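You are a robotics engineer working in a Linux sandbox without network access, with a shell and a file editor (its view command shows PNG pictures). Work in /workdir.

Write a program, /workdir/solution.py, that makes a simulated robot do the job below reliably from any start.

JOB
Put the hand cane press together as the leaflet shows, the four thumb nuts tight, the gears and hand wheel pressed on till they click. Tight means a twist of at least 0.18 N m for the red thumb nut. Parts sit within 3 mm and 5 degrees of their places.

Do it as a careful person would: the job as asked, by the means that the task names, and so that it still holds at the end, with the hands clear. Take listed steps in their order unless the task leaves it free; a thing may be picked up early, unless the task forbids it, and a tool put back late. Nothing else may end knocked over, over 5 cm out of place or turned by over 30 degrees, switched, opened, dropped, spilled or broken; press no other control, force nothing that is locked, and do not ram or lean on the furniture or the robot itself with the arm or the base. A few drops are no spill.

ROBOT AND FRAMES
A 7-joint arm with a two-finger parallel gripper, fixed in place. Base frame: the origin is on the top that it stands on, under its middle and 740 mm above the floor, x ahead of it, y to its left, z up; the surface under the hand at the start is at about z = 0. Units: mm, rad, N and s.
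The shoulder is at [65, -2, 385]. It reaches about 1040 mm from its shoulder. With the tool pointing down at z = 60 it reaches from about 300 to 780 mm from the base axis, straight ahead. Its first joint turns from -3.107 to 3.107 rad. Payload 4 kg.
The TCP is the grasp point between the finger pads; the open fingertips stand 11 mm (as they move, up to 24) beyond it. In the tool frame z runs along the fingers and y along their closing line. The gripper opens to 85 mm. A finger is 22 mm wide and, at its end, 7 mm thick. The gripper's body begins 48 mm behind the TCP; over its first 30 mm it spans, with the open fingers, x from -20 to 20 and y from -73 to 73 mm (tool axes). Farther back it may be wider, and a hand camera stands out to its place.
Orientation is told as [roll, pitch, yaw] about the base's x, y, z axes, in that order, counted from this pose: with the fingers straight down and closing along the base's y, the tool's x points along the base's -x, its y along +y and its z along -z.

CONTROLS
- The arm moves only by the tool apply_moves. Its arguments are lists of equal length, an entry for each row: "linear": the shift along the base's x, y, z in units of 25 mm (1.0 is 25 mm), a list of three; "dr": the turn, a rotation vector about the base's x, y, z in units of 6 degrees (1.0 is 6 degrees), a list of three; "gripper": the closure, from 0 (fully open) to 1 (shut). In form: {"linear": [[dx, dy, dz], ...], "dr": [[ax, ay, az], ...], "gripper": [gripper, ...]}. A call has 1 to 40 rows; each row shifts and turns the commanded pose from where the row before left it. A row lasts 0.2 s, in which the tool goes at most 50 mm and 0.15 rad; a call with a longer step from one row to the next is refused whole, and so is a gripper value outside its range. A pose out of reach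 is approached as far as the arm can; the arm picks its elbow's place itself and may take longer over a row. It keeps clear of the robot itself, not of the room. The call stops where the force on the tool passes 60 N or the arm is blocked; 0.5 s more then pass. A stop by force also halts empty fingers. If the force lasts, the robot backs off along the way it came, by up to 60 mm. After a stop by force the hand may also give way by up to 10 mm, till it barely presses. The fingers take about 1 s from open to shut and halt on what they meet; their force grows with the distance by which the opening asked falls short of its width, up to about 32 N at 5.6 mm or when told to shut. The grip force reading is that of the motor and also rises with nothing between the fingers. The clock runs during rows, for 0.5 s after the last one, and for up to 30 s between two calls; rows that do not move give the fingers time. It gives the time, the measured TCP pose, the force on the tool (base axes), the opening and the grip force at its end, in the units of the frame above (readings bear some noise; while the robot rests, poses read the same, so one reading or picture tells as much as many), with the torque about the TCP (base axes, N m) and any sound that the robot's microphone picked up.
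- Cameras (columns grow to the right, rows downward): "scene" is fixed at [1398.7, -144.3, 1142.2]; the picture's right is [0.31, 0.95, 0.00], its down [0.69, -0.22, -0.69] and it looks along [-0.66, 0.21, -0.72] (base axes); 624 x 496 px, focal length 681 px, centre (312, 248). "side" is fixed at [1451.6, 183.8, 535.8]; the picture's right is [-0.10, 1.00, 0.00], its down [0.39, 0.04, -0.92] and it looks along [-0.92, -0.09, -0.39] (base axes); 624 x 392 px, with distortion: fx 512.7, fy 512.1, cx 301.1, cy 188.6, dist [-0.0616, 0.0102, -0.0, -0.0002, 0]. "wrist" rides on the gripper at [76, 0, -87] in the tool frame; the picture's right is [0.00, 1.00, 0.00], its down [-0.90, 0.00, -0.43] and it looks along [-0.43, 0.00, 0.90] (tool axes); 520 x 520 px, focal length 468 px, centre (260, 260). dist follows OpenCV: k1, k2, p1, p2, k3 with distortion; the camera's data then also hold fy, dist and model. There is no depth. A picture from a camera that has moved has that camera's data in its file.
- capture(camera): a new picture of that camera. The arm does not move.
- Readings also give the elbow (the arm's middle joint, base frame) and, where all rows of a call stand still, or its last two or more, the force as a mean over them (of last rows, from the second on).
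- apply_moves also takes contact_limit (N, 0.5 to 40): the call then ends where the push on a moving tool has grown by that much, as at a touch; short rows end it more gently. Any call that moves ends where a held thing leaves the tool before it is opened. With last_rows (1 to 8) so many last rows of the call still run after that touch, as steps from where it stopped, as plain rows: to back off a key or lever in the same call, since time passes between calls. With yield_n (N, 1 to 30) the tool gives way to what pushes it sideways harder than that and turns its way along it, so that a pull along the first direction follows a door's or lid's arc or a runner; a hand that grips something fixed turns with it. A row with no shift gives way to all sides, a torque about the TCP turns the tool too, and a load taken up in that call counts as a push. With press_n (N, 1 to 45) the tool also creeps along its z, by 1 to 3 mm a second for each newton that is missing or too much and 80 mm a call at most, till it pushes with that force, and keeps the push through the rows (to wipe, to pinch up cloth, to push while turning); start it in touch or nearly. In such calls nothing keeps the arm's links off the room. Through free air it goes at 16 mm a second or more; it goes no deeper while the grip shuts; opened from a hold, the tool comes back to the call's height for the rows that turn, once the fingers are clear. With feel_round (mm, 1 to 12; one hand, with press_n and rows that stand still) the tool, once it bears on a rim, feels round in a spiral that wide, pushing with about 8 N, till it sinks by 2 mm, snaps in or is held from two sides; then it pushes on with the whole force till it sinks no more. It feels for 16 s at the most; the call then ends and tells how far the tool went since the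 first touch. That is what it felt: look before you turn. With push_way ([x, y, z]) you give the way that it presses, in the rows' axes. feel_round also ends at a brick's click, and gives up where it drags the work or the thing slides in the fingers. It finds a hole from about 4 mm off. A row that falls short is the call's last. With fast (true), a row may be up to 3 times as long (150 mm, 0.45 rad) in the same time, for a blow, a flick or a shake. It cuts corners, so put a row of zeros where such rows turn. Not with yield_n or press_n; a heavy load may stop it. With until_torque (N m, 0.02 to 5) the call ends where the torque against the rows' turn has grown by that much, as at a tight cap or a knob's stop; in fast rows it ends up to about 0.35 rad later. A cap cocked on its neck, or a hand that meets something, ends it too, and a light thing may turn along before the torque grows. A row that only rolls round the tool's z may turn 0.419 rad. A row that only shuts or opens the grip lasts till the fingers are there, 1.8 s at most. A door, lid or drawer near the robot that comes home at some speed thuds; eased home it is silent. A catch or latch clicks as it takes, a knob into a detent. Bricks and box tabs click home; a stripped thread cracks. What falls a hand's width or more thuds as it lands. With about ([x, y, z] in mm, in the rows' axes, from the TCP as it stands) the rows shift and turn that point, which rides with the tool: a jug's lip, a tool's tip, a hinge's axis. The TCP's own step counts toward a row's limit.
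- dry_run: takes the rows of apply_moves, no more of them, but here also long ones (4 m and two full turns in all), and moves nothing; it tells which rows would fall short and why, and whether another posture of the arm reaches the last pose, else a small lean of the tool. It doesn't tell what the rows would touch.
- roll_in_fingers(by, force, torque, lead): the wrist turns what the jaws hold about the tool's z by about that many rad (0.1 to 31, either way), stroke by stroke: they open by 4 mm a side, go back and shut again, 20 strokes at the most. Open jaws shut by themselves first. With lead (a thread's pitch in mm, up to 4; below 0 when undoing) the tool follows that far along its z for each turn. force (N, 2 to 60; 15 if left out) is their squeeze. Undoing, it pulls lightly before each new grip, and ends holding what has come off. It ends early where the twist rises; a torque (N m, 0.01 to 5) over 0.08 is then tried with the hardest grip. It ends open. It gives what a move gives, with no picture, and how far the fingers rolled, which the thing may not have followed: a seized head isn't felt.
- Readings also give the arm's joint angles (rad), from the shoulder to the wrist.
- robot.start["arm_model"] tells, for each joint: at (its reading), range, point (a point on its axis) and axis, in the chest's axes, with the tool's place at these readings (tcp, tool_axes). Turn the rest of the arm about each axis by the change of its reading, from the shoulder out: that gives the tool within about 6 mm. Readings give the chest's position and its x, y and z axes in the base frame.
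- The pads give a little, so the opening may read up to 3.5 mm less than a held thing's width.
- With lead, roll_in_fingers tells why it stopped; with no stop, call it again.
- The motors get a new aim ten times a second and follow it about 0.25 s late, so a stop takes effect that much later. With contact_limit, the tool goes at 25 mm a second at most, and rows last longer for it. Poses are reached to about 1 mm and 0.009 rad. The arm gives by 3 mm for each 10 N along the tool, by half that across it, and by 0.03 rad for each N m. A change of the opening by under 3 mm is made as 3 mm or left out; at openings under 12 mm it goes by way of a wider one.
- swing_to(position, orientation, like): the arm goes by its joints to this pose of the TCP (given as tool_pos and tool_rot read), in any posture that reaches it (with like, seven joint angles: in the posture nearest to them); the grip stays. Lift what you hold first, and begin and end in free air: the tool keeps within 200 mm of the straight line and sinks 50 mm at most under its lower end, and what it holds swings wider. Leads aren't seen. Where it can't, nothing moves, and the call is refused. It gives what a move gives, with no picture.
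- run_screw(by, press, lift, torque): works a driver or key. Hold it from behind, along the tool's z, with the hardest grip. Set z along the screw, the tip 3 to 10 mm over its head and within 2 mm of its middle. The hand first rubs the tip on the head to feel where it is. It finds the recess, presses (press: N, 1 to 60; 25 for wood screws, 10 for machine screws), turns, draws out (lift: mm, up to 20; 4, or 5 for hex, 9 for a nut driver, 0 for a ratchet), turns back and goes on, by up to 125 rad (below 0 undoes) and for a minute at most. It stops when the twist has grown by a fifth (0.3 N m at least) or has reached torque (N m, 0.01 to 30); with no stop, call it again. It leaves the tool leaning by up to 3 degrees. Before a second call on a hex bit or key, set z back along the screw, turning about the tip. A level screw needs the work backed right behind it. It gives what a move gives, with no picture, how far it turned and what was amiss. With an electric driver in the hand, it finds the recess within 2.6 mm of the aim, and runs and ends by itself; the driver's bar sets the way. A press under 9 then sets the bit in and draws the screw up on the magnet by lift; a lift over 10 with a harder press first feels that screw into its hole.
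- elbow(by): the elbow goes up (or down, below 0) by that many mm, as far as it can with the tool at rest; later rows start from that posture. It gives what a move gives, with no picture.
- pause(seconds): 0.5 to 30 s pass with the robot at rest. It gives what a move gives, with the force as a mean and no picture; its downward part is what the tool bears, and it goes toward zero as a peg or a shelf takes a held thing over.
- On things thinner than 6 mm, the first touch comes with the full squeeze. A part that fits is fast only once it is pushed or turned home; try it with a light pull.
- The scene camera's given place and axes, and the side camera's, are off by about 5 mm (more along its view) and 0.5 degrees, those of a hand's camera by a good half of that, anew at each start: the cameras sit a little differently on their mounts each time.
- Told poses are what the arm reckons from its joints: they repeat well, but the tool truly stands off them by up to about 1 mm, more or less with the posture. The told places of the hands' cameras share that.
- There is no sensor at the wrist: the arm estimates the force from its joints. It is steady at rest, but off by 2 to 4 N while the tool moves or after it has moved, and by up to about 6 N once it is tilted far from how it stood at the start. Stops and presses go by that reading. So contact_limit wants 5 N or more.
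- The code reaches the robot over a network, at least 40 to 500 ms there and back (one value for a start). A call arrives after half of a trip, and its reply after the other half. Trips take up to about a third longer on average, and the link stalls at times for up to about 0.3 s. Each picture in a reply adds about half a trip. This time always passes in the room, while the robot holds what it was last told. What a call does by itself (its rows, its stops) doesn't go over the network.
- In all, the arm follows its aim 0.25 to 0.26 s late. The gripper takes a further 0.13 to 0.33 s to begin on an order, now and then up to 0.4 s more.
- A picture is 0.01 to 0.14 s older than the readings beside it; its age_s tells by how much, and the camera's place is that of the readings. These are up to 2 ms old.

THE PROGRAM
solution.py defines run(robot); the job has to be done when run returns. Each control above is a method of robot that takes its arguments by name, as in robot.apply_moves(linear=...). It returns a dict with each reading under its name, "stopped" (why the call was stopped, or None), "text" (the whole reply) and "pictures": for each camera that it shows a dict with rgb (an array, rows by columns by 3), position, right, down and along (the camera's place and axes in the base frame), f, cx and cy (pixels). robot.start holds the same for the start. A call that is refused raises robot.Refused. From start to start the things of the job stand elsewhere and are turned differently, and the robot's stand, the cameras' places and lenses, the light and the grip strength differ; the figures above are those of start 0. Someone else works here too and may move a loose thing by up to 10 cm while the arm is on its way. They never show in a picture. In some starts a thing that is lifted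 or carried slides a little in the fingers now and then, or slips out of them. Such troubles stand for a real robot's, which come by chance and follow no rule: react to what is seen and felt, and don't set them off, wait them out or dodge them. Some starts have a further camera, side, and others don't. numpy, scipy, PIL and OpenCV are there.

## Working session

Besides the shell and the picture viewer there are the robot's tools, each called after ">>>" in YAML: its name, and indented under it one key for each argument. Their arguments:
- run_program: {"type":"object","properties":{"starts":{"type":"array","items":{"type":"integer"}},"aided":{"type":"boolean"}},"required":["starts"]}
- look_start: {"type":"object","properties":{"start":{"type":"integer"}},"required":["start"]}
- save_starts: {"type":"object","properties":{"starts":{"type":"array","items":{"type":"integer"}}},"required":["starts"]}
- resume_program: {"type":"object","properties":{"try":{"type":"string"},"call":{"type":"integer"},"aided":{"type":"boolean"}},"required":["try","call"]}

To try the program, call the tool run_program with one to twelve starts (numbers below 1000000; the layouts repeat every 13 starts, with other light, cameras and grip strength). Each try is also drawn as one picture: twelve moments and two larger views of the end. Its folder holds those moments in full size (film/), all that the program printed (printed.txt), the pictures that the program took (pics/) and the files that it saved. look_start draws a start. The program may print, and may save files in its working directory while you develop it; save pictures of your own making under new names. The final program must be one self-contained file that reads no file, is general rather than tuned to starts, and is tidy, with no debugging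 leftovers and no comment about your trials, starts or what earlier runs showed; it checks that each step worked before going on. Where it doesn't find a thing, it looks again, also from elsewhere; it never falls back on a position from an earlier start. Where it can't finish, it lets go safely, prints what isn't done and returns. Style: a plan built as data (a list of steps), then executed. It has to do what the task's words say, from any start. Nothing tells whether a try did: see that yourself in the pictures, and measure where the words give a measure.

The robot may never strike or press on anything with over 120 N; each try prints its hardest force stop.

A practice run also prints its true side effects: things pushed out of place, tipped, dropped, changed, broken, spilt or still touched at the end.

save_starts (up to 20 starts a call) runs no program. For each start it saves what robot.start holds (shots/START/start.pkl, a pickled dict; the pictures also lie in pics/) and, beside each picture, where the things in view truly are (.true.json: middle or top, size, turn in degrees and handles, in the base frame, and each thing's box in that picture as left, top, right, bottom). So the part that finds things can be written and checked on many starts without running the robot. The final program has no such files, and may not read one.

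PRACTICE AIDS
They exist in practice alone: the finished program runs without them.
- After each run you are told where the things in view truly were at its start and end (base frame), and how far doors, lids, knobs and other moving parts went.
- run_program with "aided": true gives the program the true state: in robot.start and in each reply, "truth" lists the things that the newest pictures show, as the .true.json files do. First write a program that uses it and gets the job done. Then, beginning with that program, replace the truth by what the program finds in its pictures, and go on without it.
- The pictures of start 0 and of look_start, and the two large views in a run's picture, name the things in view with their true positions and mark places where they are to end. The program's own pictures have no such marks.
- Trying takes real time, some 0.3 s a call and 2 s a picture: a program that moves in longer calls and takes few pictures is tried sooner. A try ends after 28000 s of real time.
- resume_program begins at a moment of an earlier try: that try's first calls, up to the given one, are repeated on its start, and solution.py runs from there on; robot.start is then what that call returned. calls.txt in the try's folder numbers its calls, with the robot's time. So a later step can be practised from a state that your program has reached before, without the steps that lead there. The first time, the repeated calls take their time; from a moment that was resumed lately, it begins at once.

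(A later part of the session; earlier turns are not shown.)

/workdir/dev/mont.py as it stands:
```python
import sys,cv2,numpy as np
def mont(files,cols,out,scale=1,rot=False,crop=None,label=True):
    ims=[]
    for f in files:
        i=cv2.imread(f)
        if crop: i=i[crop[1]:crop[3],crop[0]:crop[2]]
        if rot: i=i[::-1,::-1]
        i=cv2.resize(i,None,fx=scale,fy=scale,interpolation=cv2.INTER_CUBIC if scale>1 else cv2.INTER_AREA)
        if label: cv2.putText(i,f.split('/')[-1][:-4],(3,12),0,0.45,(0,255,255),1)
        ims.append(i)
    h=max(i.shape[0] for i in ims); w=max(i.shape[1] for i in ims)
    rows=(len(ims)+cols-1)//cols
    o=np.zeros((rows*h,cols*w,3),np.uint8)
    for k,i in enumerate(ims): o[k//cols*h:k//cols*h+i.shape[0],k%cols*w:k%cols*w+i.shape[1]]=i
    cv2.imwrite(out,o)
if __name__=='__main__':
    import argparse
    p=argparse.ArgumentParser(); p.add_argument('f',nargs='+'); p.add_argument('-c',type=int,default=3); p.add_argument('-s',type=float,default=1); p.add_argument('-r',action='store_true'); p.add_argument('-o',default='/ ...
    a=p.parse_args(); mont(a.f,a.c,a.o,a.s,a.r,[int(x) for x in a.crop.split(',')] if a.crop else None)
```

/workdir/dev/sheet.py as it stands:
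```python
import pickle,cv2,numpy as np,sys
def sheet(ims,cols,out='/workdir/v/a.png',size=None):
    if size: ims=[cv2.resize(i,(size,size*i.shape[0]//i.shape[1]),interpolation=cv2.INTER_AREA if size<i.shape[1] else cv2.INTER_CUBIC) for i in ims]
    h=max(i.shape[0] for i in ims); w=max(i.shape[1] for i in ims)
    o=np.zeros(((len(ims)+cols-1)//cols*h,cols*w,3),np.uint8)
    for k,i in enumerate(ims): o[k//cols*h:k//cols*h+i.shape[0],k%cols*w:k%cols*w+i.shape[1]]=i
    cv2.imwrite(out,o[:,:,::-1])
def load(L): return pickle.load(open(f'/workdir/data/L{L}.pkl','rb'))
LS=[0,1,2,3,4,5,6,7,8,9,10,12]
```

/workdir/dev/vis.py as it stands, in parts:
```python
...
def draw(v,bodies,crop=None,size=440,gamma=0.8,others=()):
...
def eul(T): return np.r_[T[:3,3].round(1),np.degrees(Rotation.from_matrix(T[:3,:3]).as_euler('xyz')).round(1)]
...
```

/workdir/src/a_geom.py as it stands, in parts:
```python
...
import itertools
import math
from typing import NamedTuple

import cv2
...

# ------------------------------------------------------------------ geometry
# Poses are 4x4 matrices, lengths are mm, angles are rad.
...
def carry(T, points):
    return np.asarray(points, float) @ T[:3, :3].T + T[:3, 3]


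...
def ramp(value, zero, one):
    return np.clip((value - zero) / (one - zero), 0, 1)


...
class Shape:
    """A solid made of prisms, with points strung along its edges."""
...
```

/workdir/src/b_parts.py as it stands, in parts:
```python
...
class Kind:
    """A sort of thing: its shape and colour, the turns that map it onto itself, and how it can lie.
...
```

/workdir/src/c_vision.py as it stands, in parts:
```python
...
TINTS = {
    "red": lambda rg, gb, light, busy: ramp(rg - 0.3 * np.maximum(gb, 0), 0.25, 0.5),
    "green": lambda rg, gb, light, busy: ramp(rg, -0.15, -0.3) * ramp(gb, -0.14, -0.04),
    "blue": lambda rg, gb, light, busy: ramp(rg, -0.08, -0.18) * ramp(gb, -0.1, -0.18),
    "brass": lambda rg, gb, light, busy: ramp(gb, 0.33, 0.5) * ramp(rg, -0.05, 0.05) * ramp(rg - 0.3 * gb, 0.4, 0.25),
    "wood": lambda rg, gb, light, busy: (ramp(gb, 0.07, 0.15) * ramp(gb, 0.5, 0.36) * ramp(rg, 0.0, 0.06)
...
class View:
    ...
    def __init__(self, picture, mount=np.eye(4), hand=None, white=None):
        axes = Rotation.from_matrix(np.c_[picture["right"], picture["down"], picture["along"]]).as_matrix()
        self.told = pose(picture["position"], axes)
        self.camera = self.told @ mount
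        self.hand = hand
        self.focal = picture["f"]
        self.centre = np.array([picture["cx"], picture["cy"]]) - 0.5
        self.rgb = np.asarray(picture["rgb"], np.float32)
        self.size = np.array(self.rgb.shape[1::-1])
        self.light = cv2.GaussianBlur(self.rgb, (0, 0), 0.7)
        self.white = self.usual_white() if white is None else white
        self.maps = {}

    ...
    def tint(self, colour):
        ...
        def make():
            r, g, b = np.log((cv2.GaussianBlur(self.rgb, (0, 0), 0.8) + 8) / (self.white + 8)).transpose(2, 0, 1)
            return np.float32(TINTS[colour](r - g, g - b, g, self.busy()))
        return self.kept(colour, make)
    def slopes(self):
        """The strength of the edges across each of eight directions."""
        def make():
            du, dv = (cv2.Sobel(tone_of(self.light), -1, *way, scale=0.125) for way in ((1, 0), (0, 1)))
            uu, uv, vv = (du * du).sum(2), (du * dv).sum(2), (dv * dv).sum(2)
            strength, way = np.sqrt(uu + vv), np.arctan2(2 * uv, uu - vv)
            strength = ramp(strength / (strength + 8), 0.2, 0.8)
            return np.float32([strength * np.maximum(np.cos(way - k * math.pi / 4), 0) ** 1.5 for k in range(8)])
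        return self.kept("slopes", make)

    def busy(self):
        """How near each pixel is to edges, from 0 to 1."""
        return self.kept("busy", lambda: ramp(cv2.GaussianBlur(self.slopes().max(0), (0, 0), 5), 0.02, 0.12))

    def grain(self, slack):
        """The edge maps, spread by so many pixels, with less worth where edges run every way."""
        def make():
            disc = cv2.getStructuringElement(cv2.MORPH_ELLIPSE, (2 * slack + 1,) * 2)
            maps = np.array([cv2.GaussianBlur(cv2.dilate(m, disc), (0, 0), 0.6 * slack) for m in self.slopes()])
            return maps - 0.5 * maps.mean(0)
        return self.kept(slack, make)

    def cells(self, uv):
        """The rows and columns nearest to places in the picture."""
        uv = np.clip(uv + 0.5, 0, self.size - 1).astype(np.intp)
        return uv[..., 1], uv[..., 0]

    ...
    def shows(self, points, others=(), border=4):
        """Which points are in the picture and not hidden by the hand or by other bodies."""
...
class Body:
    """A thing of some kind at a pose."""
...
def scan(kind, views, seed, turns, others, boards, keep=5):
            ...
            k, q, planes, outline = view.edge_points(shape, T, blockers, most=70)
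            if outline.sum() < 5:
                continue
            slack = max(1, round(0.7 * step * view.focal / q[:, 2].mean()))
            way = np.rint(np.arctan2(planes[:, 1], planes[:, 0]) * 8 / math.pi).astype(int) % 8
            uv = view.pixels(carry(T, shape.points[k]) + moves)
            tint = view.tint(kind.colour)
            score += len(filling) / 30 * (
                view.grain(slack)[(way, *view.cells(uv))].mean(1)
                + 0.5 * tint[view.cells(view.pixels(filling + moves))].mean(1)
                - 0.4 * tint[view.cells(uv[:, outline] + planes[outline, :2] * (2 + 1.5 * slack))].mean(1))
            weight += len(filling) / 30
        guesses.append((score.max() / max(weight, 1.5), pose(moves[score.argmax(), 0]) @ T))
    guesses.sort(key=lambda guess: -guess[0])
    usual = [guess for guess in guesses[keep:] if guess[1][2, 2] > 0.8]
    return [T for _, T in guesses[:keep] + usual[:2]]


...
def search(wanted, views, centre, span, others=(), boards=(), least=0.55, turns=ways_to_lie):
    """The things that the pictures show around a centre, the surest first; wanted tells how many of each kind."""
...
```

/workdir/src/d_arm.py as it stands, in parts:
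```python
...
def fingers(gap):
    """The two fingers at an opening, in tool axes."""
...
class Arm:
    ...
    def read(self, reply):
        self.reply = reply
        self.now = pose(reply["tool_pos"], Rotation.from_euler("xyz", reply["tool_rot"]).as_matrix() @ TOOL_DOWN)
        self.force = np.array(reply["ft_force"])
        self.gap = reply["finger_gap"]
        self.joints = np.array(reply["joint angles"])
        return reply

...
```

>>> run_program:
  starts: [0,1,2,3,4,5,6,7,8,9,10,12]

```text
start 0: the simulator could not run this start; take another

start 1: the simulator could not run this start; take another

start 2: the program ran to its end; ended at 276 s after 52 calls; force stops 0; side effects: none; picture: runs/014_start2/film.png
truly, at the start (base frame, mm): green cane press frame middle [577.0, -86.0, 95.0], turned -42.0 degrees; steel juice pan middle [255.0, -269.0, 20.0], turned 45.0 degrees; pulp sieve middle [351.0, -172.0, 19.0], turned 45.0 degrees; bronze bearing middle [294.0, -379.0, 18.0], turned 7.0 degrees; white spacer bearing middle [330.0, -331.0, 31.0], turned 129.0 degrees; black pressure bearing middle [396.0, -304.0, 27.0], turned 45.0 degrees; green yoke middle [437.0, -284.0, 14.0], turned 55.0 degrees; bronze bearing middle [458.0, -198.0, 18.0], turned -25.0 degrees; white spacer bearing middle [420.0, -413.0, 31.0], turned 113.0 degrees; black pressure bearing middle [449.0, -357.0, 27.0], turned 45.0 degrees; green yoke middle [581.0, -289.0, 11.0], turned -107.0 degrees; grooved short roller middle [734.0, 161.0, 30.0], turned 134.0 degrees; fluted long roller middle [688.0, 222.0, 30.0], turned 137.0 degrees; red thumb nut middle [849.0, 86.0, 16.0], turned -102.0 degrees; red thumb nut middle [809.0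, 137.0, 16.0], turned 107.0 degrees; red thumb nut middle [785.0, -76.0, 9.0], turned -54.0 degrees
truly, at the end (base frame, mm): green cane press frame middle [577.0, -86.0, 95.0], turned -42.0 degrees; steel juice pan middle [255.0, -269.0, 20.0], turned 45.0 degrees; pulp sieve middle [351.0, -172.0, 19.0], turned 45.0 degrees; bronze bearing middle [294.0, -379.0, 18.0], turned 7.0 degrees; white spacer bearing middle [330.0, -331.0, 31.0], turned 129.0 degrees; black pressure bearing middle [396.0, -304.0, 27.0], turned 45.0 degrees; green yoke middle [437.0, -284.0, 14.0], turned 55.0 degrees; bronze bearing middle [458.0, -198.0, 18.0], turned -25.0 degrees; white spacer bearing middle [420.0, -413.0, 31.0], turned 113.0 degrees; black pressure bearing middle [449.0, -357.0, 27.0], turned 45.0 degrees; green yoke middle [581.0, -289.0, 11.0], turned -107.0 degrees; grooved short roller middle [734.0, 161.0, 30.0], turned 134.0 degrees; fluted long roller middle [688.0, 222.0, 30.0], turned 137.0 degrees; red thumb nut middle [849.0, 86.0, 16.0], turned -102.0 degrees; red thumb nut middle [809.0, 137.0, 16.0], turned 107.0 degrees; red thumb nut middle [785.0, -76.0, 9.0], turned -54.0 degrees
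2 5 19 172

start 3: the simulator could not run this start; take another

start 4: the program ran to its end; ended at 257 s after 53 calls; force stops 0; side effects: none; picture: runs/014_start4/film.png
truly, at the start (base frame, mm): green cane press frame middle [578.0, -54.0, 95.0], turned -129.0 degrees; steel juice pan middle [187.0, -261.0, 20.0], turned 10.0 degrees; pulp sieve middle [357.0, -104.0, 19.0], turned 151.0 degrees; bronze bearing middle [284.0, -359.0, 18.0], turned 99.0 degrees; white spacer bearing middle [322.0, -308.0, 31.0], turned 45.0 degrees; black pressure bearing middle [368.0, -279.0, 27.0], turned -159.0 degrees; green yoke middle [423.0, -256.0, 14.0], turned 45.0 degrees; bronze bearing middle [346.0, -416.0, 18.0], turned 128.0 degrees; white spacer bearing middle [375.0, -361.0, 31.0], turned 45.0 degrees; black pressure bearing middle [414.0, -322.0, 27.0], turned 45.0 degrees; green yoke middle [513.0, -235.0, 12.0], turned 169.0 degrees; grooved short roller middle [699.0, 197.0, 30.0], turned 134.0 degrees; fluted long roller middle [653.0, 257.0, 30.0], turned 136.0 degrees; red thumb nut middle [775.0, -37.0, 9.0], turned -34.0 degrees; red thumb nut middle [767.0, 70.0, 16.0], turned 45.0 degrees; red thumb nut middle [791.0, 127.0, 16.0], turned 28.0 degrees
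truly, at the end (base frame, mm): green cane press frame middle [578.0, -54.0, 95.0], turned -129.0 degrees; steel juice pan middle [187.0, -261.0, 20.0], turned 10.0 degrees; pulp sieve middle [357.0, -104.0, 19.0], turned 151.0 degrees; bronze bearing middle [284.0, -359.0, 18.0], turned 99.0 degrees; white spacer bearing middle [322.0, -308.0, 31.0], turned 45.0 degrees; black pressure bearing middle [368.0, -279.0, 27.0], turned -159.0 degrees; green yoke middle [423.0, -256.0, 14.0], turned 45.0 degrees; bronze bearing middle [346.0, -416.0, 18.0], turned 128.0 degrees; white spacer bearing middle [375.0, -361.0, 31.0], turned 45.0 degrees; black pressure bearing middle [414.0, -322.0, 27.0], turned 45.0 degrees; green yoke middle [513.0, -235.0, 12.0], turned 169.0 degrees; grooved short roller middle [699.0, 197.0, 30.0], turned 134.0 degrees; fluted long roller middle [653.0, 257.0, 30.0], turned 136.0 degrees; red thumb nut middle [775.0, -37.0, 9.0], turned -34.0 degrees; red thumb nut middle [767.0, 70.0, 16.0], turned 45.0 degrees; red thumb nut middle [791.0, 127.0, 16.0], turned 28.0 degrees
2 5 18 151

start 5: the program did not end by itself; ended at 93 s after 41 calls; force stops 0; side effects: none; picture: runs/014_start5/film.png
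truly, at the start (base frame, mm): green cane press frame middle [416.0, 415.0, 95.0], turned -175.0 degrees; steel juice pan middle [270.0, 40.0, 20.0], turned 90.0 degrees; pulp sieve middle [264.0, 229.0, 19.0], turned 105.0 degrees; bronze bearing middle [376.0, -12.0, 18.0], turned 179.0 degrees; white spacer bearing middle [426.0, 279.0, 11.0], turned -7.0 degrees; black pressure bearing middle [367.0, 115.0, 27.0], turned -159.0 degrees; green yoke middle [430.0, 168.0, 14.0], turned 90.0 degrees; bronze bearing middle [443.0, 4.0, 18.0], turned 92.0 degrees; white spacer bearing middle [470.0, 60.0, 31.0], turned 90.0 degrees; black pressure bearing middle [458.0, 128.0, 27.0], turned 69.0 degrees; green yoke middle [530.0, 137.0, 11.0], turned 23.0 degrees; grooved short roller middle [305.0, 683.0, 30.0], turned 179.0 degrees; fluted long roller middle [230.0, 694.0, 30.0], turned -179.0 degrees; red thumb nut middle [401.0, 697.0, 16.0], turned -13.0 degrees; red thumb nut middle [329.0, 541.0, 8.0], turned -41.0 degrees; red thumb nut middle [464.0, 598.0, 16.0], turned -172.0 degrees
truly, at the end (base frame, mm): green cane press frame middle [416.0, 415.0, 95.0], turned -175.0 degrees; steel juice pan middle [270.0, 40.0, 20.0], turned 90.0 degrees; pulp sieve middle [264.0, 229.0, 19.0], turned 105.0 degrees; bronze bearing middle [376.0, -12.0, 18.0], turned 179.0 degrees; white spacer bearing middle [426.0, 279.0, 11.0], turned -7.0 degrees; black pressure bearing middle [367.0, 115.0, 27.0], turned -159.0 degrees; green yoke middle [430.0, 168.0, 14.0], turned 90.0 degrees; bronze bearing middle [443.0, 4.0, 18.0], turned 92.0 degrees; white spacer bearing middle [470.0, 60.0, 31.0], turned 90.0 degrees; black pressure bearing middle [458.0, 128.0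, 27.0], turned 69.0 degrees; green yoke middle [530.0, 137.0, 11.0], turned 23.0 degrees; grooved short roller middle [305.0, 683.0, 30.0], turned 179.0 degrees; fluted long roller middle [230.0, 694.0, 30.0], turned -179.0 degrees; red thumb nut middle [401.0, 697.0, 16.0], turned -13.0 degrees; red thumb nut middle [329.0, 541.0, 8.0], turned -41.0 degrees; red thumb nut middle [464.0, 598.0, 16.0], turned -172.0 degrees

start 6: the simulator could not run this start; take another

start 7: the program ran to its end; ended at 240 s after 52 calls; force stops 0; side effects: none; picture: runs/014_start7/film.png
truly, at the start (base frame, mm): green cane press frame middle [490.0, -9.0, 95.0], turned 89.0 degrees; steel juice pan middle [215.0, -236.0, 20.0], turned 43.0 degrees; pulp sieve middle [316.0, -143.0, 19.0], turned 43.0 degrees; bronze bearing middle [527.0, -298.0, 15.0], turned 14.0 degrees; white spacer bearing middle [272.0, -351.0, 31.0], turned -25.0 degrees; black pressure bearing middle [339.0, -272.0, 27.0], turned -74.0 degrees; green yoke middle [418.0, -267.0, 14.0], turned 43.0 degrees; bronze bearing middle [311.0, -388.0, 18.0], turned -32.0 degrees; white spacer bearing middle [365.0, -370.0, 31.0], turned 43.0 degrees; black pressure bearing middle [417.0, -360.0, 27.0], turned -127.0 degrees; green yoke middle [448.0, -203.0, 14.0], turned -132.0 degrees; grooved short roller middle [699.0, 197.0, 30.0], turned 134.0 degrees; fluted long roller middle [653.0, 257.0, 30.0], turned 136.0 degrees; red thumb nut middle [868.0, 89.0, 16.0], turned 113.0 degrees; red thumb nut middle [779.0, 140.0, 16.0], turned -16.0 degrees; red thumb nut middle [759.0, -58.0, 8.0], turned 116.0 degrees
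truly, at the end (base frame, mm): green cane press frame middle [490.0, -9.0, 95.0], turned 89.0 degrees; steel juice pan middle [215.0, -236.0, 20.0], turned 43.0 degrees; pulp sieve middle [316.0, -143.0, 19.0], turned 43.0 degrees; bronze bearing middle [527.0, -298.0, 15.0], turned 14.0 degrees; white spacer bearing middle [272.0, -351.0, 31.0], turned -25.0 degrees; black pressure bearing middle [339.0, -272.0, 27.0], turned -74.0 degrees; green yoke middle [418.0, -267.0, 14.0], turned 43.0 degrees; bronze bearing middle [311.0, -388.0, 18.0], turned -32.0 degrees; white spacer bearing middle [365.0, -370.0, 31.0], turned 43.0 degrees; black pressure bearing middle [417.0, -360.0, 27.0], turned -127.0 degrees; green yoke middle [448.0, -203.0, 14.0], turned -132.0 degrees; grooved short roller middle [699.0, 197.0, 30.0], turned 134.0 degrees; fluted long roller middle [653.0, 257.0, 30.0], turned 136.0 degrees; red thumb nut middle [868.0, 89.0, 16.0], turned 113.0 degrees; red thumb nut middle [779.0, 140.0, 16.0], turned -16.0 degrees; red thumb nut middle [759.0, -58.0, 8.0], turned 116.0 degrees
2 5 19 163

start 8: the simulator could not run this start; take another

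start 9: the program ran to its end; ended at 232 s after 54 calls; force stops 0; side effects: none; picture: runs/014_start9/film.png
truly, at the start (base frame, mm): green cane press frame middle [578.0, 24.0, 95.0], turned -41.0 degrees; steel juice pan middle [228.0, -271.0, 19.0], turned 117.0 degrees; pulp sieve middle [355.0, -109.0, 19.0], turned 46.0 degrees; bronze bearing middle [332.0, -354.0, 18.0], turned 129.0 degrees; white spacer bearing middle [522.0, -161.0, 27.0], turned 138.0 degrees; black pressure bearing middle [347.0, -219.0, 27.0], turned -35.0 degrees; green yoke middle [413.0, -160.0, 14.0], turned 135.0 degrees; bronze bearing middle [379.0, -372.0, 18.0], turned 46.0 degrees; white spacer bearing middle [417.0, -333.0, 31.0], turned 46.0 degrees; black pressure bearing middle [455.0, -293.0, 27.0], turned 46.0 degrees; green yoke middle [540.0, -263.0, 14.0], turned -129.0 degrees; grooved short roller middle [734.0, 232.0, 30.0], turned 134.0 degrees; fluted long roller middle [688.0, 292.0, 30.0], turned 136.0 degrees; red thumb nut middle [773.0, 36.0, 16.0], turned 171.0 degrees; red thumb nut middle [846.0, 56.0, 16.0], turned -115.0 degrees; red thumb nut middle [944.0, 134.0, 11.0], turned -70.0 degrees
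truly, at the end (base frame, mm): green cane press frame middle [578.0, 24.0, 95.0], turned -41.0 degrees; steel juice pan middle [228.0, -271.0, 19.0], turned 117.0 degrees; pulp sieve middle [355.0, -109.0, 19.0], turned 46.0 degrees; bronze bearing middle [332.0, -354.0, 18.0], turned 129.0 degrees; white spacer bearing middle [522.0, -161.0, 27.0], turned 138.0 degrees; black pressure bearing middle [347.0, -219.0, 27.0], turned -35.0 degrees; green yoke middle [413.0, -160.0, 14.0], turned 135.0 degrees; bronze bearing middle [379.0, -372.0, 18.0], turned 46.0 degrees; white spacer bearing middle [417.0, -333.0, 31.0], turned 46.0 degrees; black pressure bearing middle [455.0, -293.0, 27.0], turned 46.0 degrees; green yoke middle [540.0, -263.0, 14.0], turned -129.0 degrees; grooved short roller middle [734.0, 232.0, 30.0], turned 134.0 degrees; fluted long roller middle [688.0, 292.0, 30.0], turned 136.0 degrees; red thumb nut middle [773.0, 36.0, 16.0], turned 171.0 degrees; red thumb nut middle [846.0, 56.0, 16.0], turned -115.0 degrees; red thumb nut middle [944.0, 134.0, 11.0], turned -70.0 degrees
2 5 19 182

start 10: the simulator could not run this start; take another

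start 12: the simulator could not run this start; take another
```

```bash
cd /workdir; ls -la --time-style=full-iso runs/ | tail -14; for d in runs/014_*; do echo $d $(ls $d | tr '\n' ' '); done; tail -3 runs/014_start5/log.txt | cut -c1-200; cat runs/014_start5/printed.txt | tail -3; free -m; cat /sys/fs/cgroup/memory.max /sys/fs/cgroup/memory.peak /sys/fs/cgroup/memory.events 2>/dev/null; ps aux --sort=-rss | head -5 | cut -c1-200; df -h /workdir /tmp
```

```text
drwxr-xr-x  4 agent agent 4096 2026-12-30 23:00:33.860760409 +0000 012_start2
drwxr-xr-x  4 agent agent 4096 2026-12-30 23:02:06.064763779 +0000 013_start0
drwxr-xr-x  4 agent agent 4096 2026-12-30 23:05:01.216770180 +0000 014_start0
drwxr-xr-x  4 agent agent 4096 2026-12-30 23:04:32.228769121 +0000 014_start1
drwxr-xr-x  4 agent agent 4096 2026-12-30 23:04:49.720769760 +0000 014_start10
drwxr-xr-x  4 agent agent 4096 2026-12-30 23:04:30.360769053 +0000 014_start12
drwxr-xr-x  4 agent agent 4096 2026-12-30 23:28:06.968820828 +0000 014_start2
drwxr-xr-x  4 agent agent 4096 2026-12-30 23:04:29.676769028 +0000 014_start3
drwxr-xr-x  4 agent agent 4096 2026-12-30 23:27:48.932820169 +0000 014_start4
drwxr-xr-x  4 agent agent 4096 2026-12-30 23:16:49.988796085 +0000 014_start5
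drwxr-xr-x  4 agent agent 4096 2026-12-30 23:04:59.340770112 +0000 014_start6
drwxr-xr-x  4 agent agent 4096 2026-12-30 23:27:49.396820186 +0000 014_start7
drwxr-xr-x  4 agent agent 4096 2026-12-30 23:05:01.024770173 +0000 014_start8
drwxr-xr-x  4 agent agent 4096 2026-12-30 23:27:55.752820419 +0000 014_start9
runs/014_start0 log.txt o001_frame.jpg o004_frame.jpg o033_furn.jpg pics printed.txt solution.py
runs/014_start1 log.txt o001_frame.jpg o006_frame.jpg pics printed.txt solution.py
runs/014_start10 log.txt o001_frame.jpg o004_frame.jpg o033_furn.jpg pics printed.txt solution.py
runs/014_start12 log.txt o001_frame.jpg o004_frame.jpg pics printed.txt solution.py
runs/014_start2 calls.txt film film.png log.txt o001_frame.jpg o004_frame.jpg o033_furn.jpg o052_stock.jpg pics printed.txt solution.py survey.pkl
runs/014_start3 log.txt o001_frame.jpg o004_frame.jpg pics printed.txt solution.py
runs/014_start4 calls.txt film film.png log.txt o001_frame.jpg o004_frame.jpg o033_furn.jpg o053_stock.jpg pics printed.txt solution.py survey.pkl
runs/014_start5 calls.txt film film.png log.txt o001_frame.jpg o004_frame.jpg o036_furn.jpg pics printed.txt solution.py
runs/014_start6 log.txt o001_frame.jpg o005_frame.jpg o034_furn.jpg pics printed.txt solution.py
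runs/014_start7 calls.txt film film.png log.txt o001_frame.jpg o004_frame.jpg o033_furn.jpg o052_stock.jpg pics printed.txt solution.py survey.pkl
runs/014_start8 log.txt o001_frame.jpg o004_frame.jpg o033_furn.jpg pics printed.txt solution.py
runs/014_start9 calls.txt film film.png log.txt o001_frame.jpg o004_frame.jpg o035_furn.jpg o054_stock.jpg pics printed.txt solution.py survey.pkl
#38 t77.7 swing_to   p[376.5, 567.5, 341.3] f[0.5, 0.2, 0.9] gap85.3/0.1 J0.04,-2.438  
#39 t79.1 apply_moves 2  p[376.5, 567.3, 341.3] f[0.4, 0.1, 0.9] gap85.3/0.0 J0.04,-2.438  {'mean force': [0.45, 0.1, 0.86]}
#40 t79.1 capture  {'camera': 'wrist'} 
               total        used        free      shared  buff/cache   available
Mem:            3984         364        3526          13         313        3620
Swap:              0           0           0
USER       PID %CPU %MEM    VSZ   RSS TTY      STAT START   TIME COMMAND
root         1  0.3  0.3  65260 13308 ?        S<Ll 20:09   0:37 /process_api --firecracker-init --addr 0.0.0.0:2024 --max-ws-buffer-size 32768 --block-local-connections --log-vsock-port 5002 --contro
agent    29584  0.0  0.1   7112  4212 ?        R    23:28   0:00 ps aux --sort=-rss
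agent      448  0.0  0.0   6104  3316 ?        Ss   20:09   0:00 bash /dev/fd/3
Filesystem      Size  Used Avail Use% Mounted on
/dev/vda        252G  2.4G   79G   3% /
/dev/vda        252G  2.4G   79G   3% /
```

```bash
cd /workdir && python - <<'EOF'
p='src/c_vision.py'; s=open(p).read()
s=s.replace('''        self.rgb = np.asarray(picture["rgb"], np.float32)
''','''        self.rgb = np.asarray(picture["rgb"], np.uint8)
''')
s=s.replace("self.light = cv2.GaussianBlur(self.rgb, (0, 0), 0.7)","self.light = cv2.GaussianBlur(np.float32(self.rgb), (0, 0), 0.7)")
s=s.replace("np.log((cv2.GaussianBlur(self.rgb, (0, 0), 0.8) + 8) / (self.white + 8))","np.log((cv2.GaussianBlur(self.light, (0, 0), 0.5) + 8) / np.float32(self.white + 8))")
s=s.replace("return np.float32(TINTS[colour]","return np.float16(TINTS[colour]")
s=s.replace('''The strength of the edges across each of eight directions."""''','''The strength of the edges across each of eight directions, in per cent."""''')
s=s.replace("return np.float32([strength * np.maximum","return np.uint8([100 * strength * np.maximum")
s=s.replace("ramp(cv2.GaussianBlur(self.slopes().max(0), (0, 0), 5), 0.02, 0.12)","ramp(cv2.GaussianBlur(np.float32(self.slopes().max(0)), (0, 0), 5), 2, 12)")
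s=s.replace("return maps - 0.5 * maps.mean(0)","return np.int8(maps - maps.sum(0, np.int16) // 16)")
s=s.replace("view.grain(slack)[(way, *view.cells(uv))].mean(1)\n","0.01 * view.grain(slack)[(way, *view.cells(uv))].mean(1)\n")
open(p,'w').write(s)
p='src/a_geom.py'; s=open(p).read()
s=s.replace("import math\n","import math\nfrom collections import Counter\n")
s=s.replace("# ------------------------------------------------------------------ geometry","cv2.setNumThreads(1)\n\n# ------------------------------------------------------------------ geometry")
open(p,'w').write(s)
EOF
grep -h -e leaflet -e "'board" -e '> frame' runs/014_*/log.txt | cut -c1-140; grep NONE runs/014_*/log.txt; grep -h "'thumb\|'white" runs/014_start4/log.txt; python dev/mont.py runs/014_start{0,5,6,8,10}/o*furn.jpg -c 1 -s 0.6; env | grep -i thread; python -c "import numpy; numpy.show_config()" | grep -i -A3 '"blas"' | head
```

```text
  > frame [ 498.4  237.4    0.     0.     0.  -106.7] mount [ 1.783  0.227 -1.27  -0.001  0.001  0.001]
  > search [('board', 1.02, [258.6, 386.0, -1.1, -0.0, 0.1, 135.0]), ('board', 0.91, [668.6, -25.9, -1.3, -0.0, -0.0, 134.9])] 2.2s
  > search [('leaflet', 0.86, [385.2, -54.9, -0.9, 0.0, 0.0, 139.7])] 1.6s
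  > frame [ 338.5 -287.7    0.     0.     0.   112.4] mount [ 3.046  1.846  0.577 -0.004  0.001 -0.001]
  > frame [ 410.4 -361.5    0.     0.     0.  -168.5] mount [ 2.584 -1.484  1.    -0.004  0.006  0.001]
  > search [('board', 1.02, [691.5, -354.4, -1.8, 0.0, -0.0, -179.9]), ('board', 0.95, [109.9, -355.9, -1.3, -0.0, 0.1, -179.9])] 1.8s
  > search [('leaflet', 0.8, [411.6, -127.0, -5.3, 0.0, 0.0, -0.3])] 2.2s
  > frame [ 510.1   83.     0.     0.     0.  -123. ] mount [ 1.689 -0.53  -8.906  0.003  0.001 -0.001]
  > frame [576.8 -86.2   0.    0.    0.  -42.4] mount [ 0.397  1.259 -4.277  0.001  0.003  0.001]
  > search [('board', 0.91, [775.0, 129.6, -1.2, -0.0, 0.1, 44.8]), ('board', 0.69, [391.8, -307.6, 1.0, 0.0, -0.1, 45.0])] 2.5s
  > search [('leaflet', 0.57, [478.3, 152.4, -0.3, 0.0, -0.0, 52.8])] 8.3s
  > frame [506.   -0.4   0.    0.    0.  -55.7] mount [-0.497 -1.191 -2.071  0.001 -0.002 -0.001]
  > frame [ 577.7  -54.5    0.     0.     0.  -128.5] mount [-2.46   1.244 -5.092  0.008 -0.005 -0.003]
  > search [('board', 0.94, [766.3, 138.3, -0.2, -0.0, 0.1, 45.3]), ('board', 0.77, [330.2, -246.7, -0.5, -0.0, 0.0, 45.2])] 7.2s
  > search [('leaflet', 0.76, [396.6, 114.0, 1.3, -0.0, -0.0, 42.7])] 2.8s
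  > frame [ 415.8  415.3    0.     0.     0.  -175.2] mount [-1.03  -1.915  2.214 -0.002 -0.002 -0.001]
  > search [('board', 1.03, [354.6, 691.2, -1.4, -0.0, 0.0, 89.9]), ('board', 0.86, [352.8, 110.2, -2.3, -0.0, 0.0, 89.8])] 1.7s
  > search [('leaflet', 0.72, [175.0, 414.1, -1.4, 0.0, 0.0, 91.9])] 50.7s
  > frame [ 417.   372.5    0.     0.     0.  -176.2] mount [-0.589  2.565 -1.776 -0.     0.003  0.001]
  > search [('board', 1.02, [404.3, 640.9, -1.5, -0.0, 0.1, 90.1]), ('board', 0.81, [404.4, 59.7, -1.7, -0.0, -0.0, 90.2])] 1.7s
  > search [('leaflet', 0.79, [179.8, 430.4, -2.0, 0.0, 0.0, 97.9])] 2.6s
  > frame [490.4  -9.2   0.    0.    0.   88.9] mount [ 2.797  2.692 -0.172  0.007  0.001  0.001]
  > search [('board', 0.99, [739.2, 167.5, -1.3, -0.0, 0.1, 45.3]), ('board', 0.89, [325.9, -251.8, 1.1, 0.0, 0.0, 43.1])] 2.4s
  > search [('leaflet', 0.81, [389.3, 114.7, -11.3, 0.1, -0.0, 48.3])] 2.3s
  > frame [421.6 398.7   0.    0.    0.   15. ] mount [-3.142 -5.366 -5.011  0.001  0.001  0.002]
  > search [('board', 0.96, [354.6, 685.2, -1.9, -0.0, 0.1, 95.7]), ('board', 0.93, [347.4, 121.6, -1.0, 0.0, -0.0, 90.1])] 1.8s
  > search [('leaflet', 0.82, [182.4, 326.1, -1.2, 0.0, -0.0, 90.1])] 2.7s
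  > frame [578.4  23.4   0.    0.    0.  -41.3] mount [-0.525  0.68   6.32  -0.001 -0.     0.001]
  > search [('board', 0.9, [801.5, 173.5, 0.9, -0.1, 0.1, 45.1]), ('board', 0.82, [370.1, -218.7, -1.1, -0.0, 0.0, 46.0])] 48.6s
  > search [('leaflet', 0.73, [400.6, 145.3, -0.2, 0.0, 0.0, 51.6])] 3.2s
  > search [('thumb nut', 1.17, [878.5, 82.0, 7.4, 0.1, 1.3, 1.6]), ('thumb nut', 1.16, [790.7, 126.7, 7.3, -0.7, 0.8, -4.8]), ('thumb nut', 1.14, [767.7, 69.5, 7.3, -0.0, 0.4, -4.1]), ('thumb nut', 1.04, [775.4, -38.7, 4.1, 2.8, 2.0, 3.9])] 2.3s
  > search [('white spacer bearing', 0.84, [375.4, -361.4, 8.3, -0.1, 0.0, 45.3]), ('white spacer bearing', 0.84, [322.2, -308.6, 8.0, -0.2, -0.0, 45.3])] 18.4s
    "blas": {
      "name": "scipy-openblas",
      "found": true,
      "version": "0.3.30",
numpy/__config__.py:155: UserWarning: Install `pyyaml` for better output
  warnings.warn("Install `pyyaml` for better output", stacklevel=1)
```

View /workdir/v/a.png

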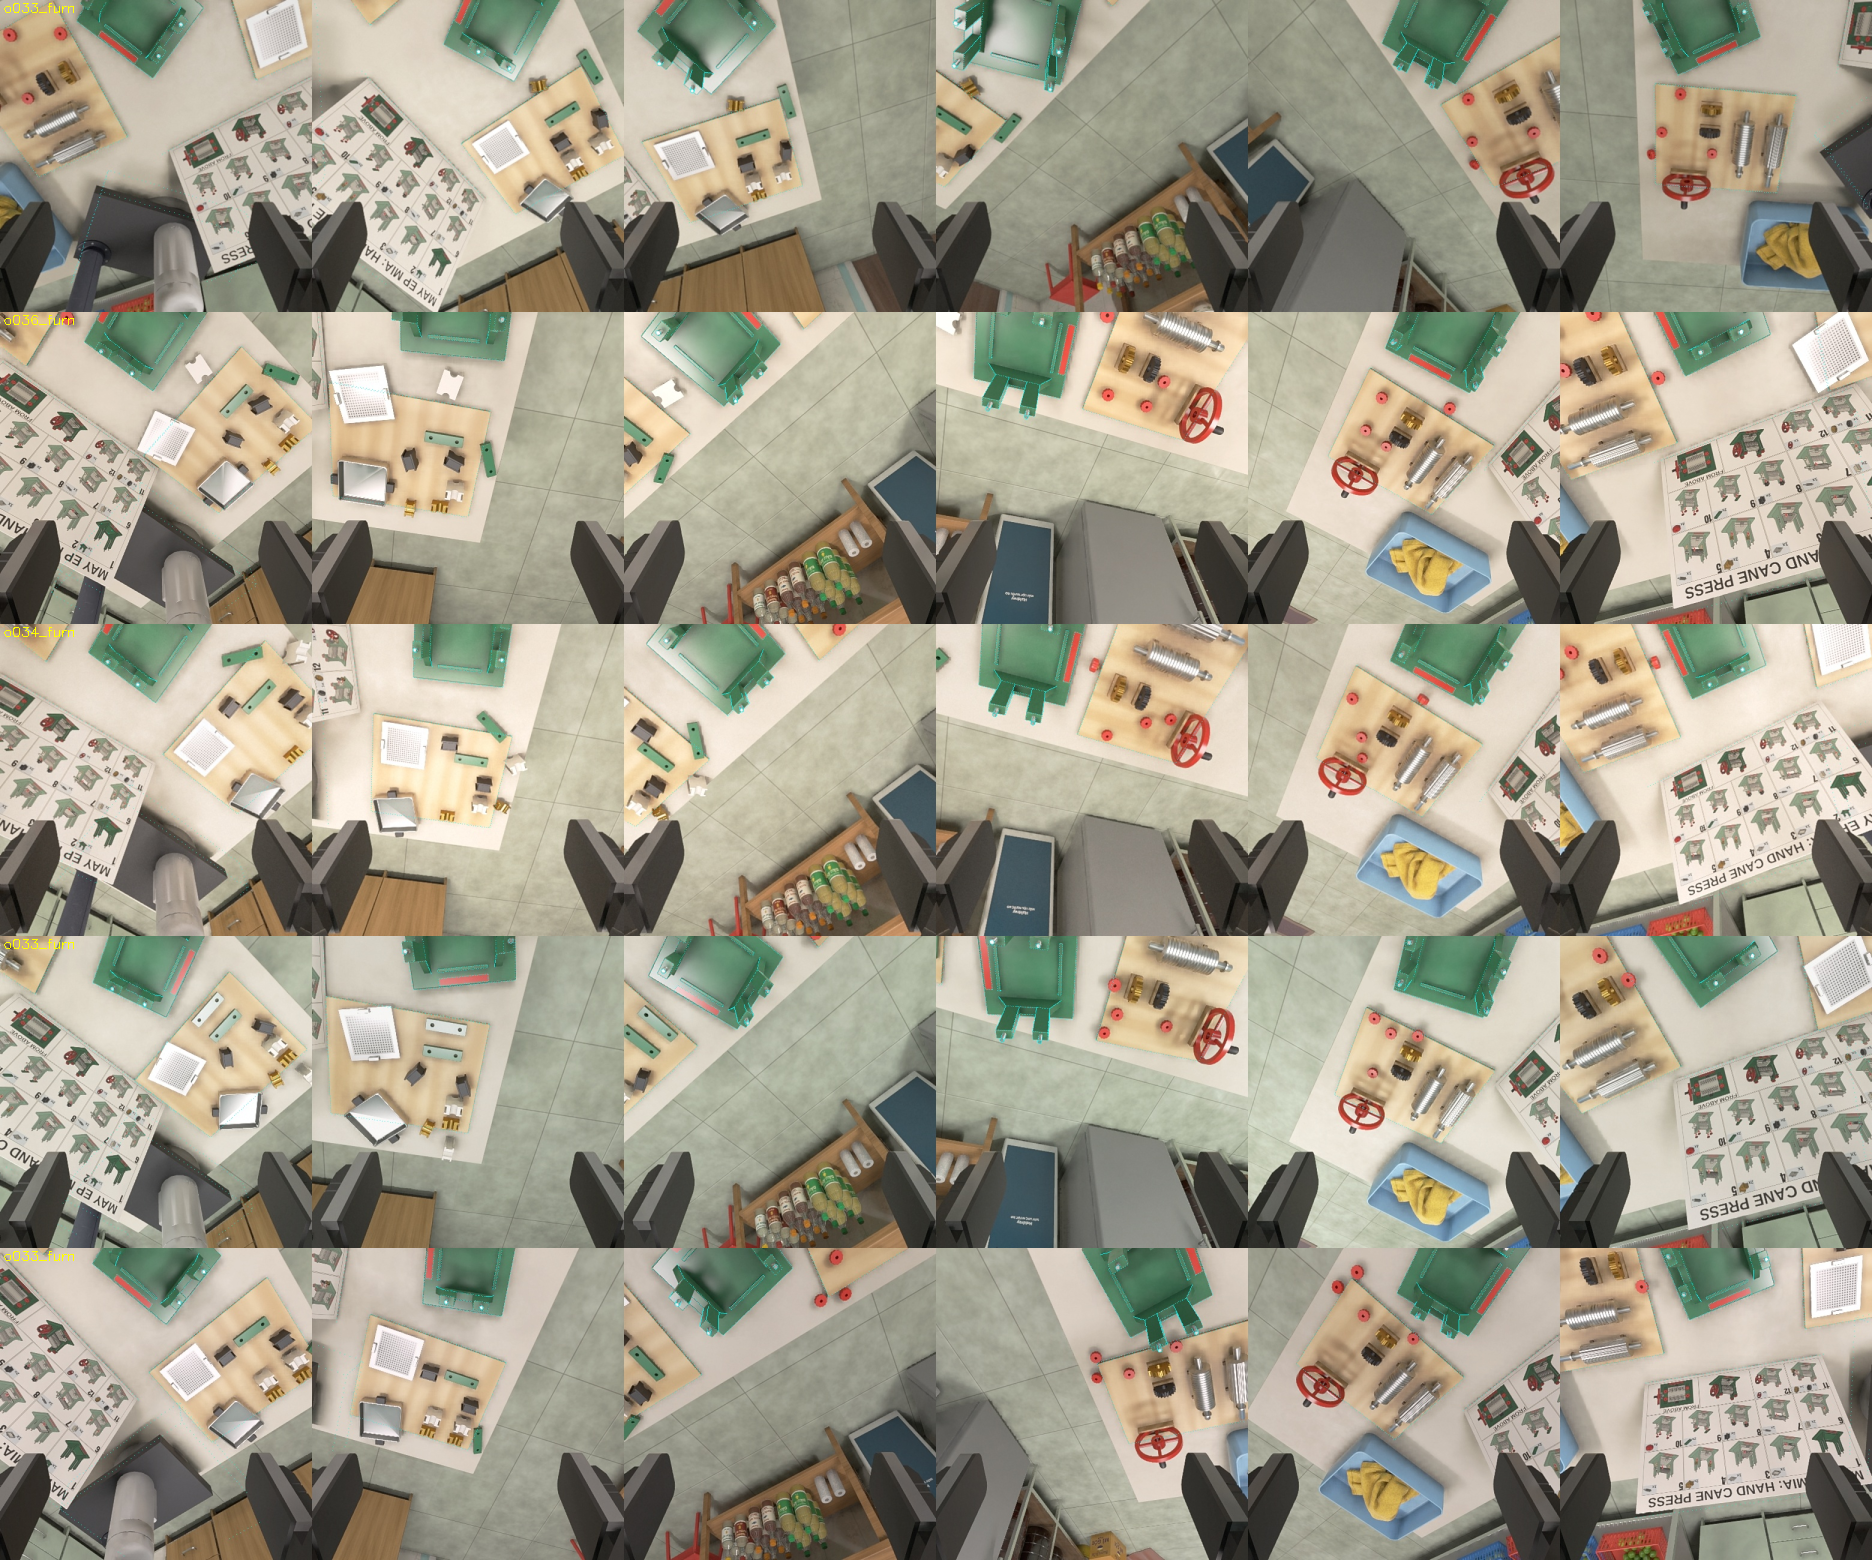

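```bash
cd /workdir && cat > dev/t_sv.py <<'EOF'
import sys; sys.path.insert(0,'/workdir/dev')
import harness as H
from harness import *
from sheet import sheet
f_eyes.search=c_vision.search
def loadsv(fn):
    allv,table,mount,white,sc,sc0=pickle.load(open(fn,'rb'))
    for v in allv: v.light=cv2.GaussianBlur(np.float32(v.rgb),(0,0),.7); v.hand=Body(fingers(85),v.hand); v.white=white
    return allv,table
if __name__=='__main__':
  ims=[]
  for L in (2,4,7,9):
    allv,table=loadsv(f'/workdir/runs/014_start{L}/survey.pkl'); fr=table.frame
    lf=table.fixtures[1]
    vs=sorted(allv[5:11],key=lambda v:-v.shows(carry(lf.T,LEAFLET.shape.points)).mean())[:2]
    ims+=[draw(v,[Body(Kind('l',Shape(LEAFLET.shape.prisms,4),'print'),lf.T)],size=520) for v in vs]
    t=time.time(); boards=c_vision.search({BOARD:2},allv[11:],fr.middle,520,[fr],least=.45)
    print(L,[(round(float(b.rating),2),eul(b.T).tolist()) for b in boards],round(time.time()-t,1),Counter(b.kind.name[:7] for b in table.loose) if L==4 else '')
    if L==4: keep=[draw(v,table.loose,size=520) for v in allv[11:]]
  sheet(ims+keep[2:],4)
EOF
OMP_NUM_THREADS=1 python dev/t_sv.py
```

```text
2 [(0.89, [774.3, 130.2, -0.9, -0.1, 0.1, 44.8]), (0.83, [363.8, -280.0, -1.4, 0.0, 0.0, 44.8])] 1.9 
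4 [(0.88, [329.2, -244.6, -2.0, -0.0, 0.1, 45.2]), (0.87, [770.7, 134.3, -0.9, 0.0, 0.1, 45.2])] 1.7 Counter({'thumb n': 4, 'yoke': 2, 'bronze ': 2, 'black p': 2, 'white s': 2, 'hand wh': 1, 'pulp si': 1, 'juice p': 1, 'fluted ': 1, 'brass g': 1, 'black g': 1})
7 [(0.97, [739.3, 166.8, -2.0, -0.1, 0.1, 45.4]), (0.84, [324.1, -251.4, -1.6, 0.0, -0.0, 43.0])] 1.7 
9 [(0.98, [774.8, 201.2, -1.8, -0.1, 0.0, 45.1]), (0.85, [369.5, -217.2, -1.8, 0.0, -0.0, 46.0])] 2.3 
```

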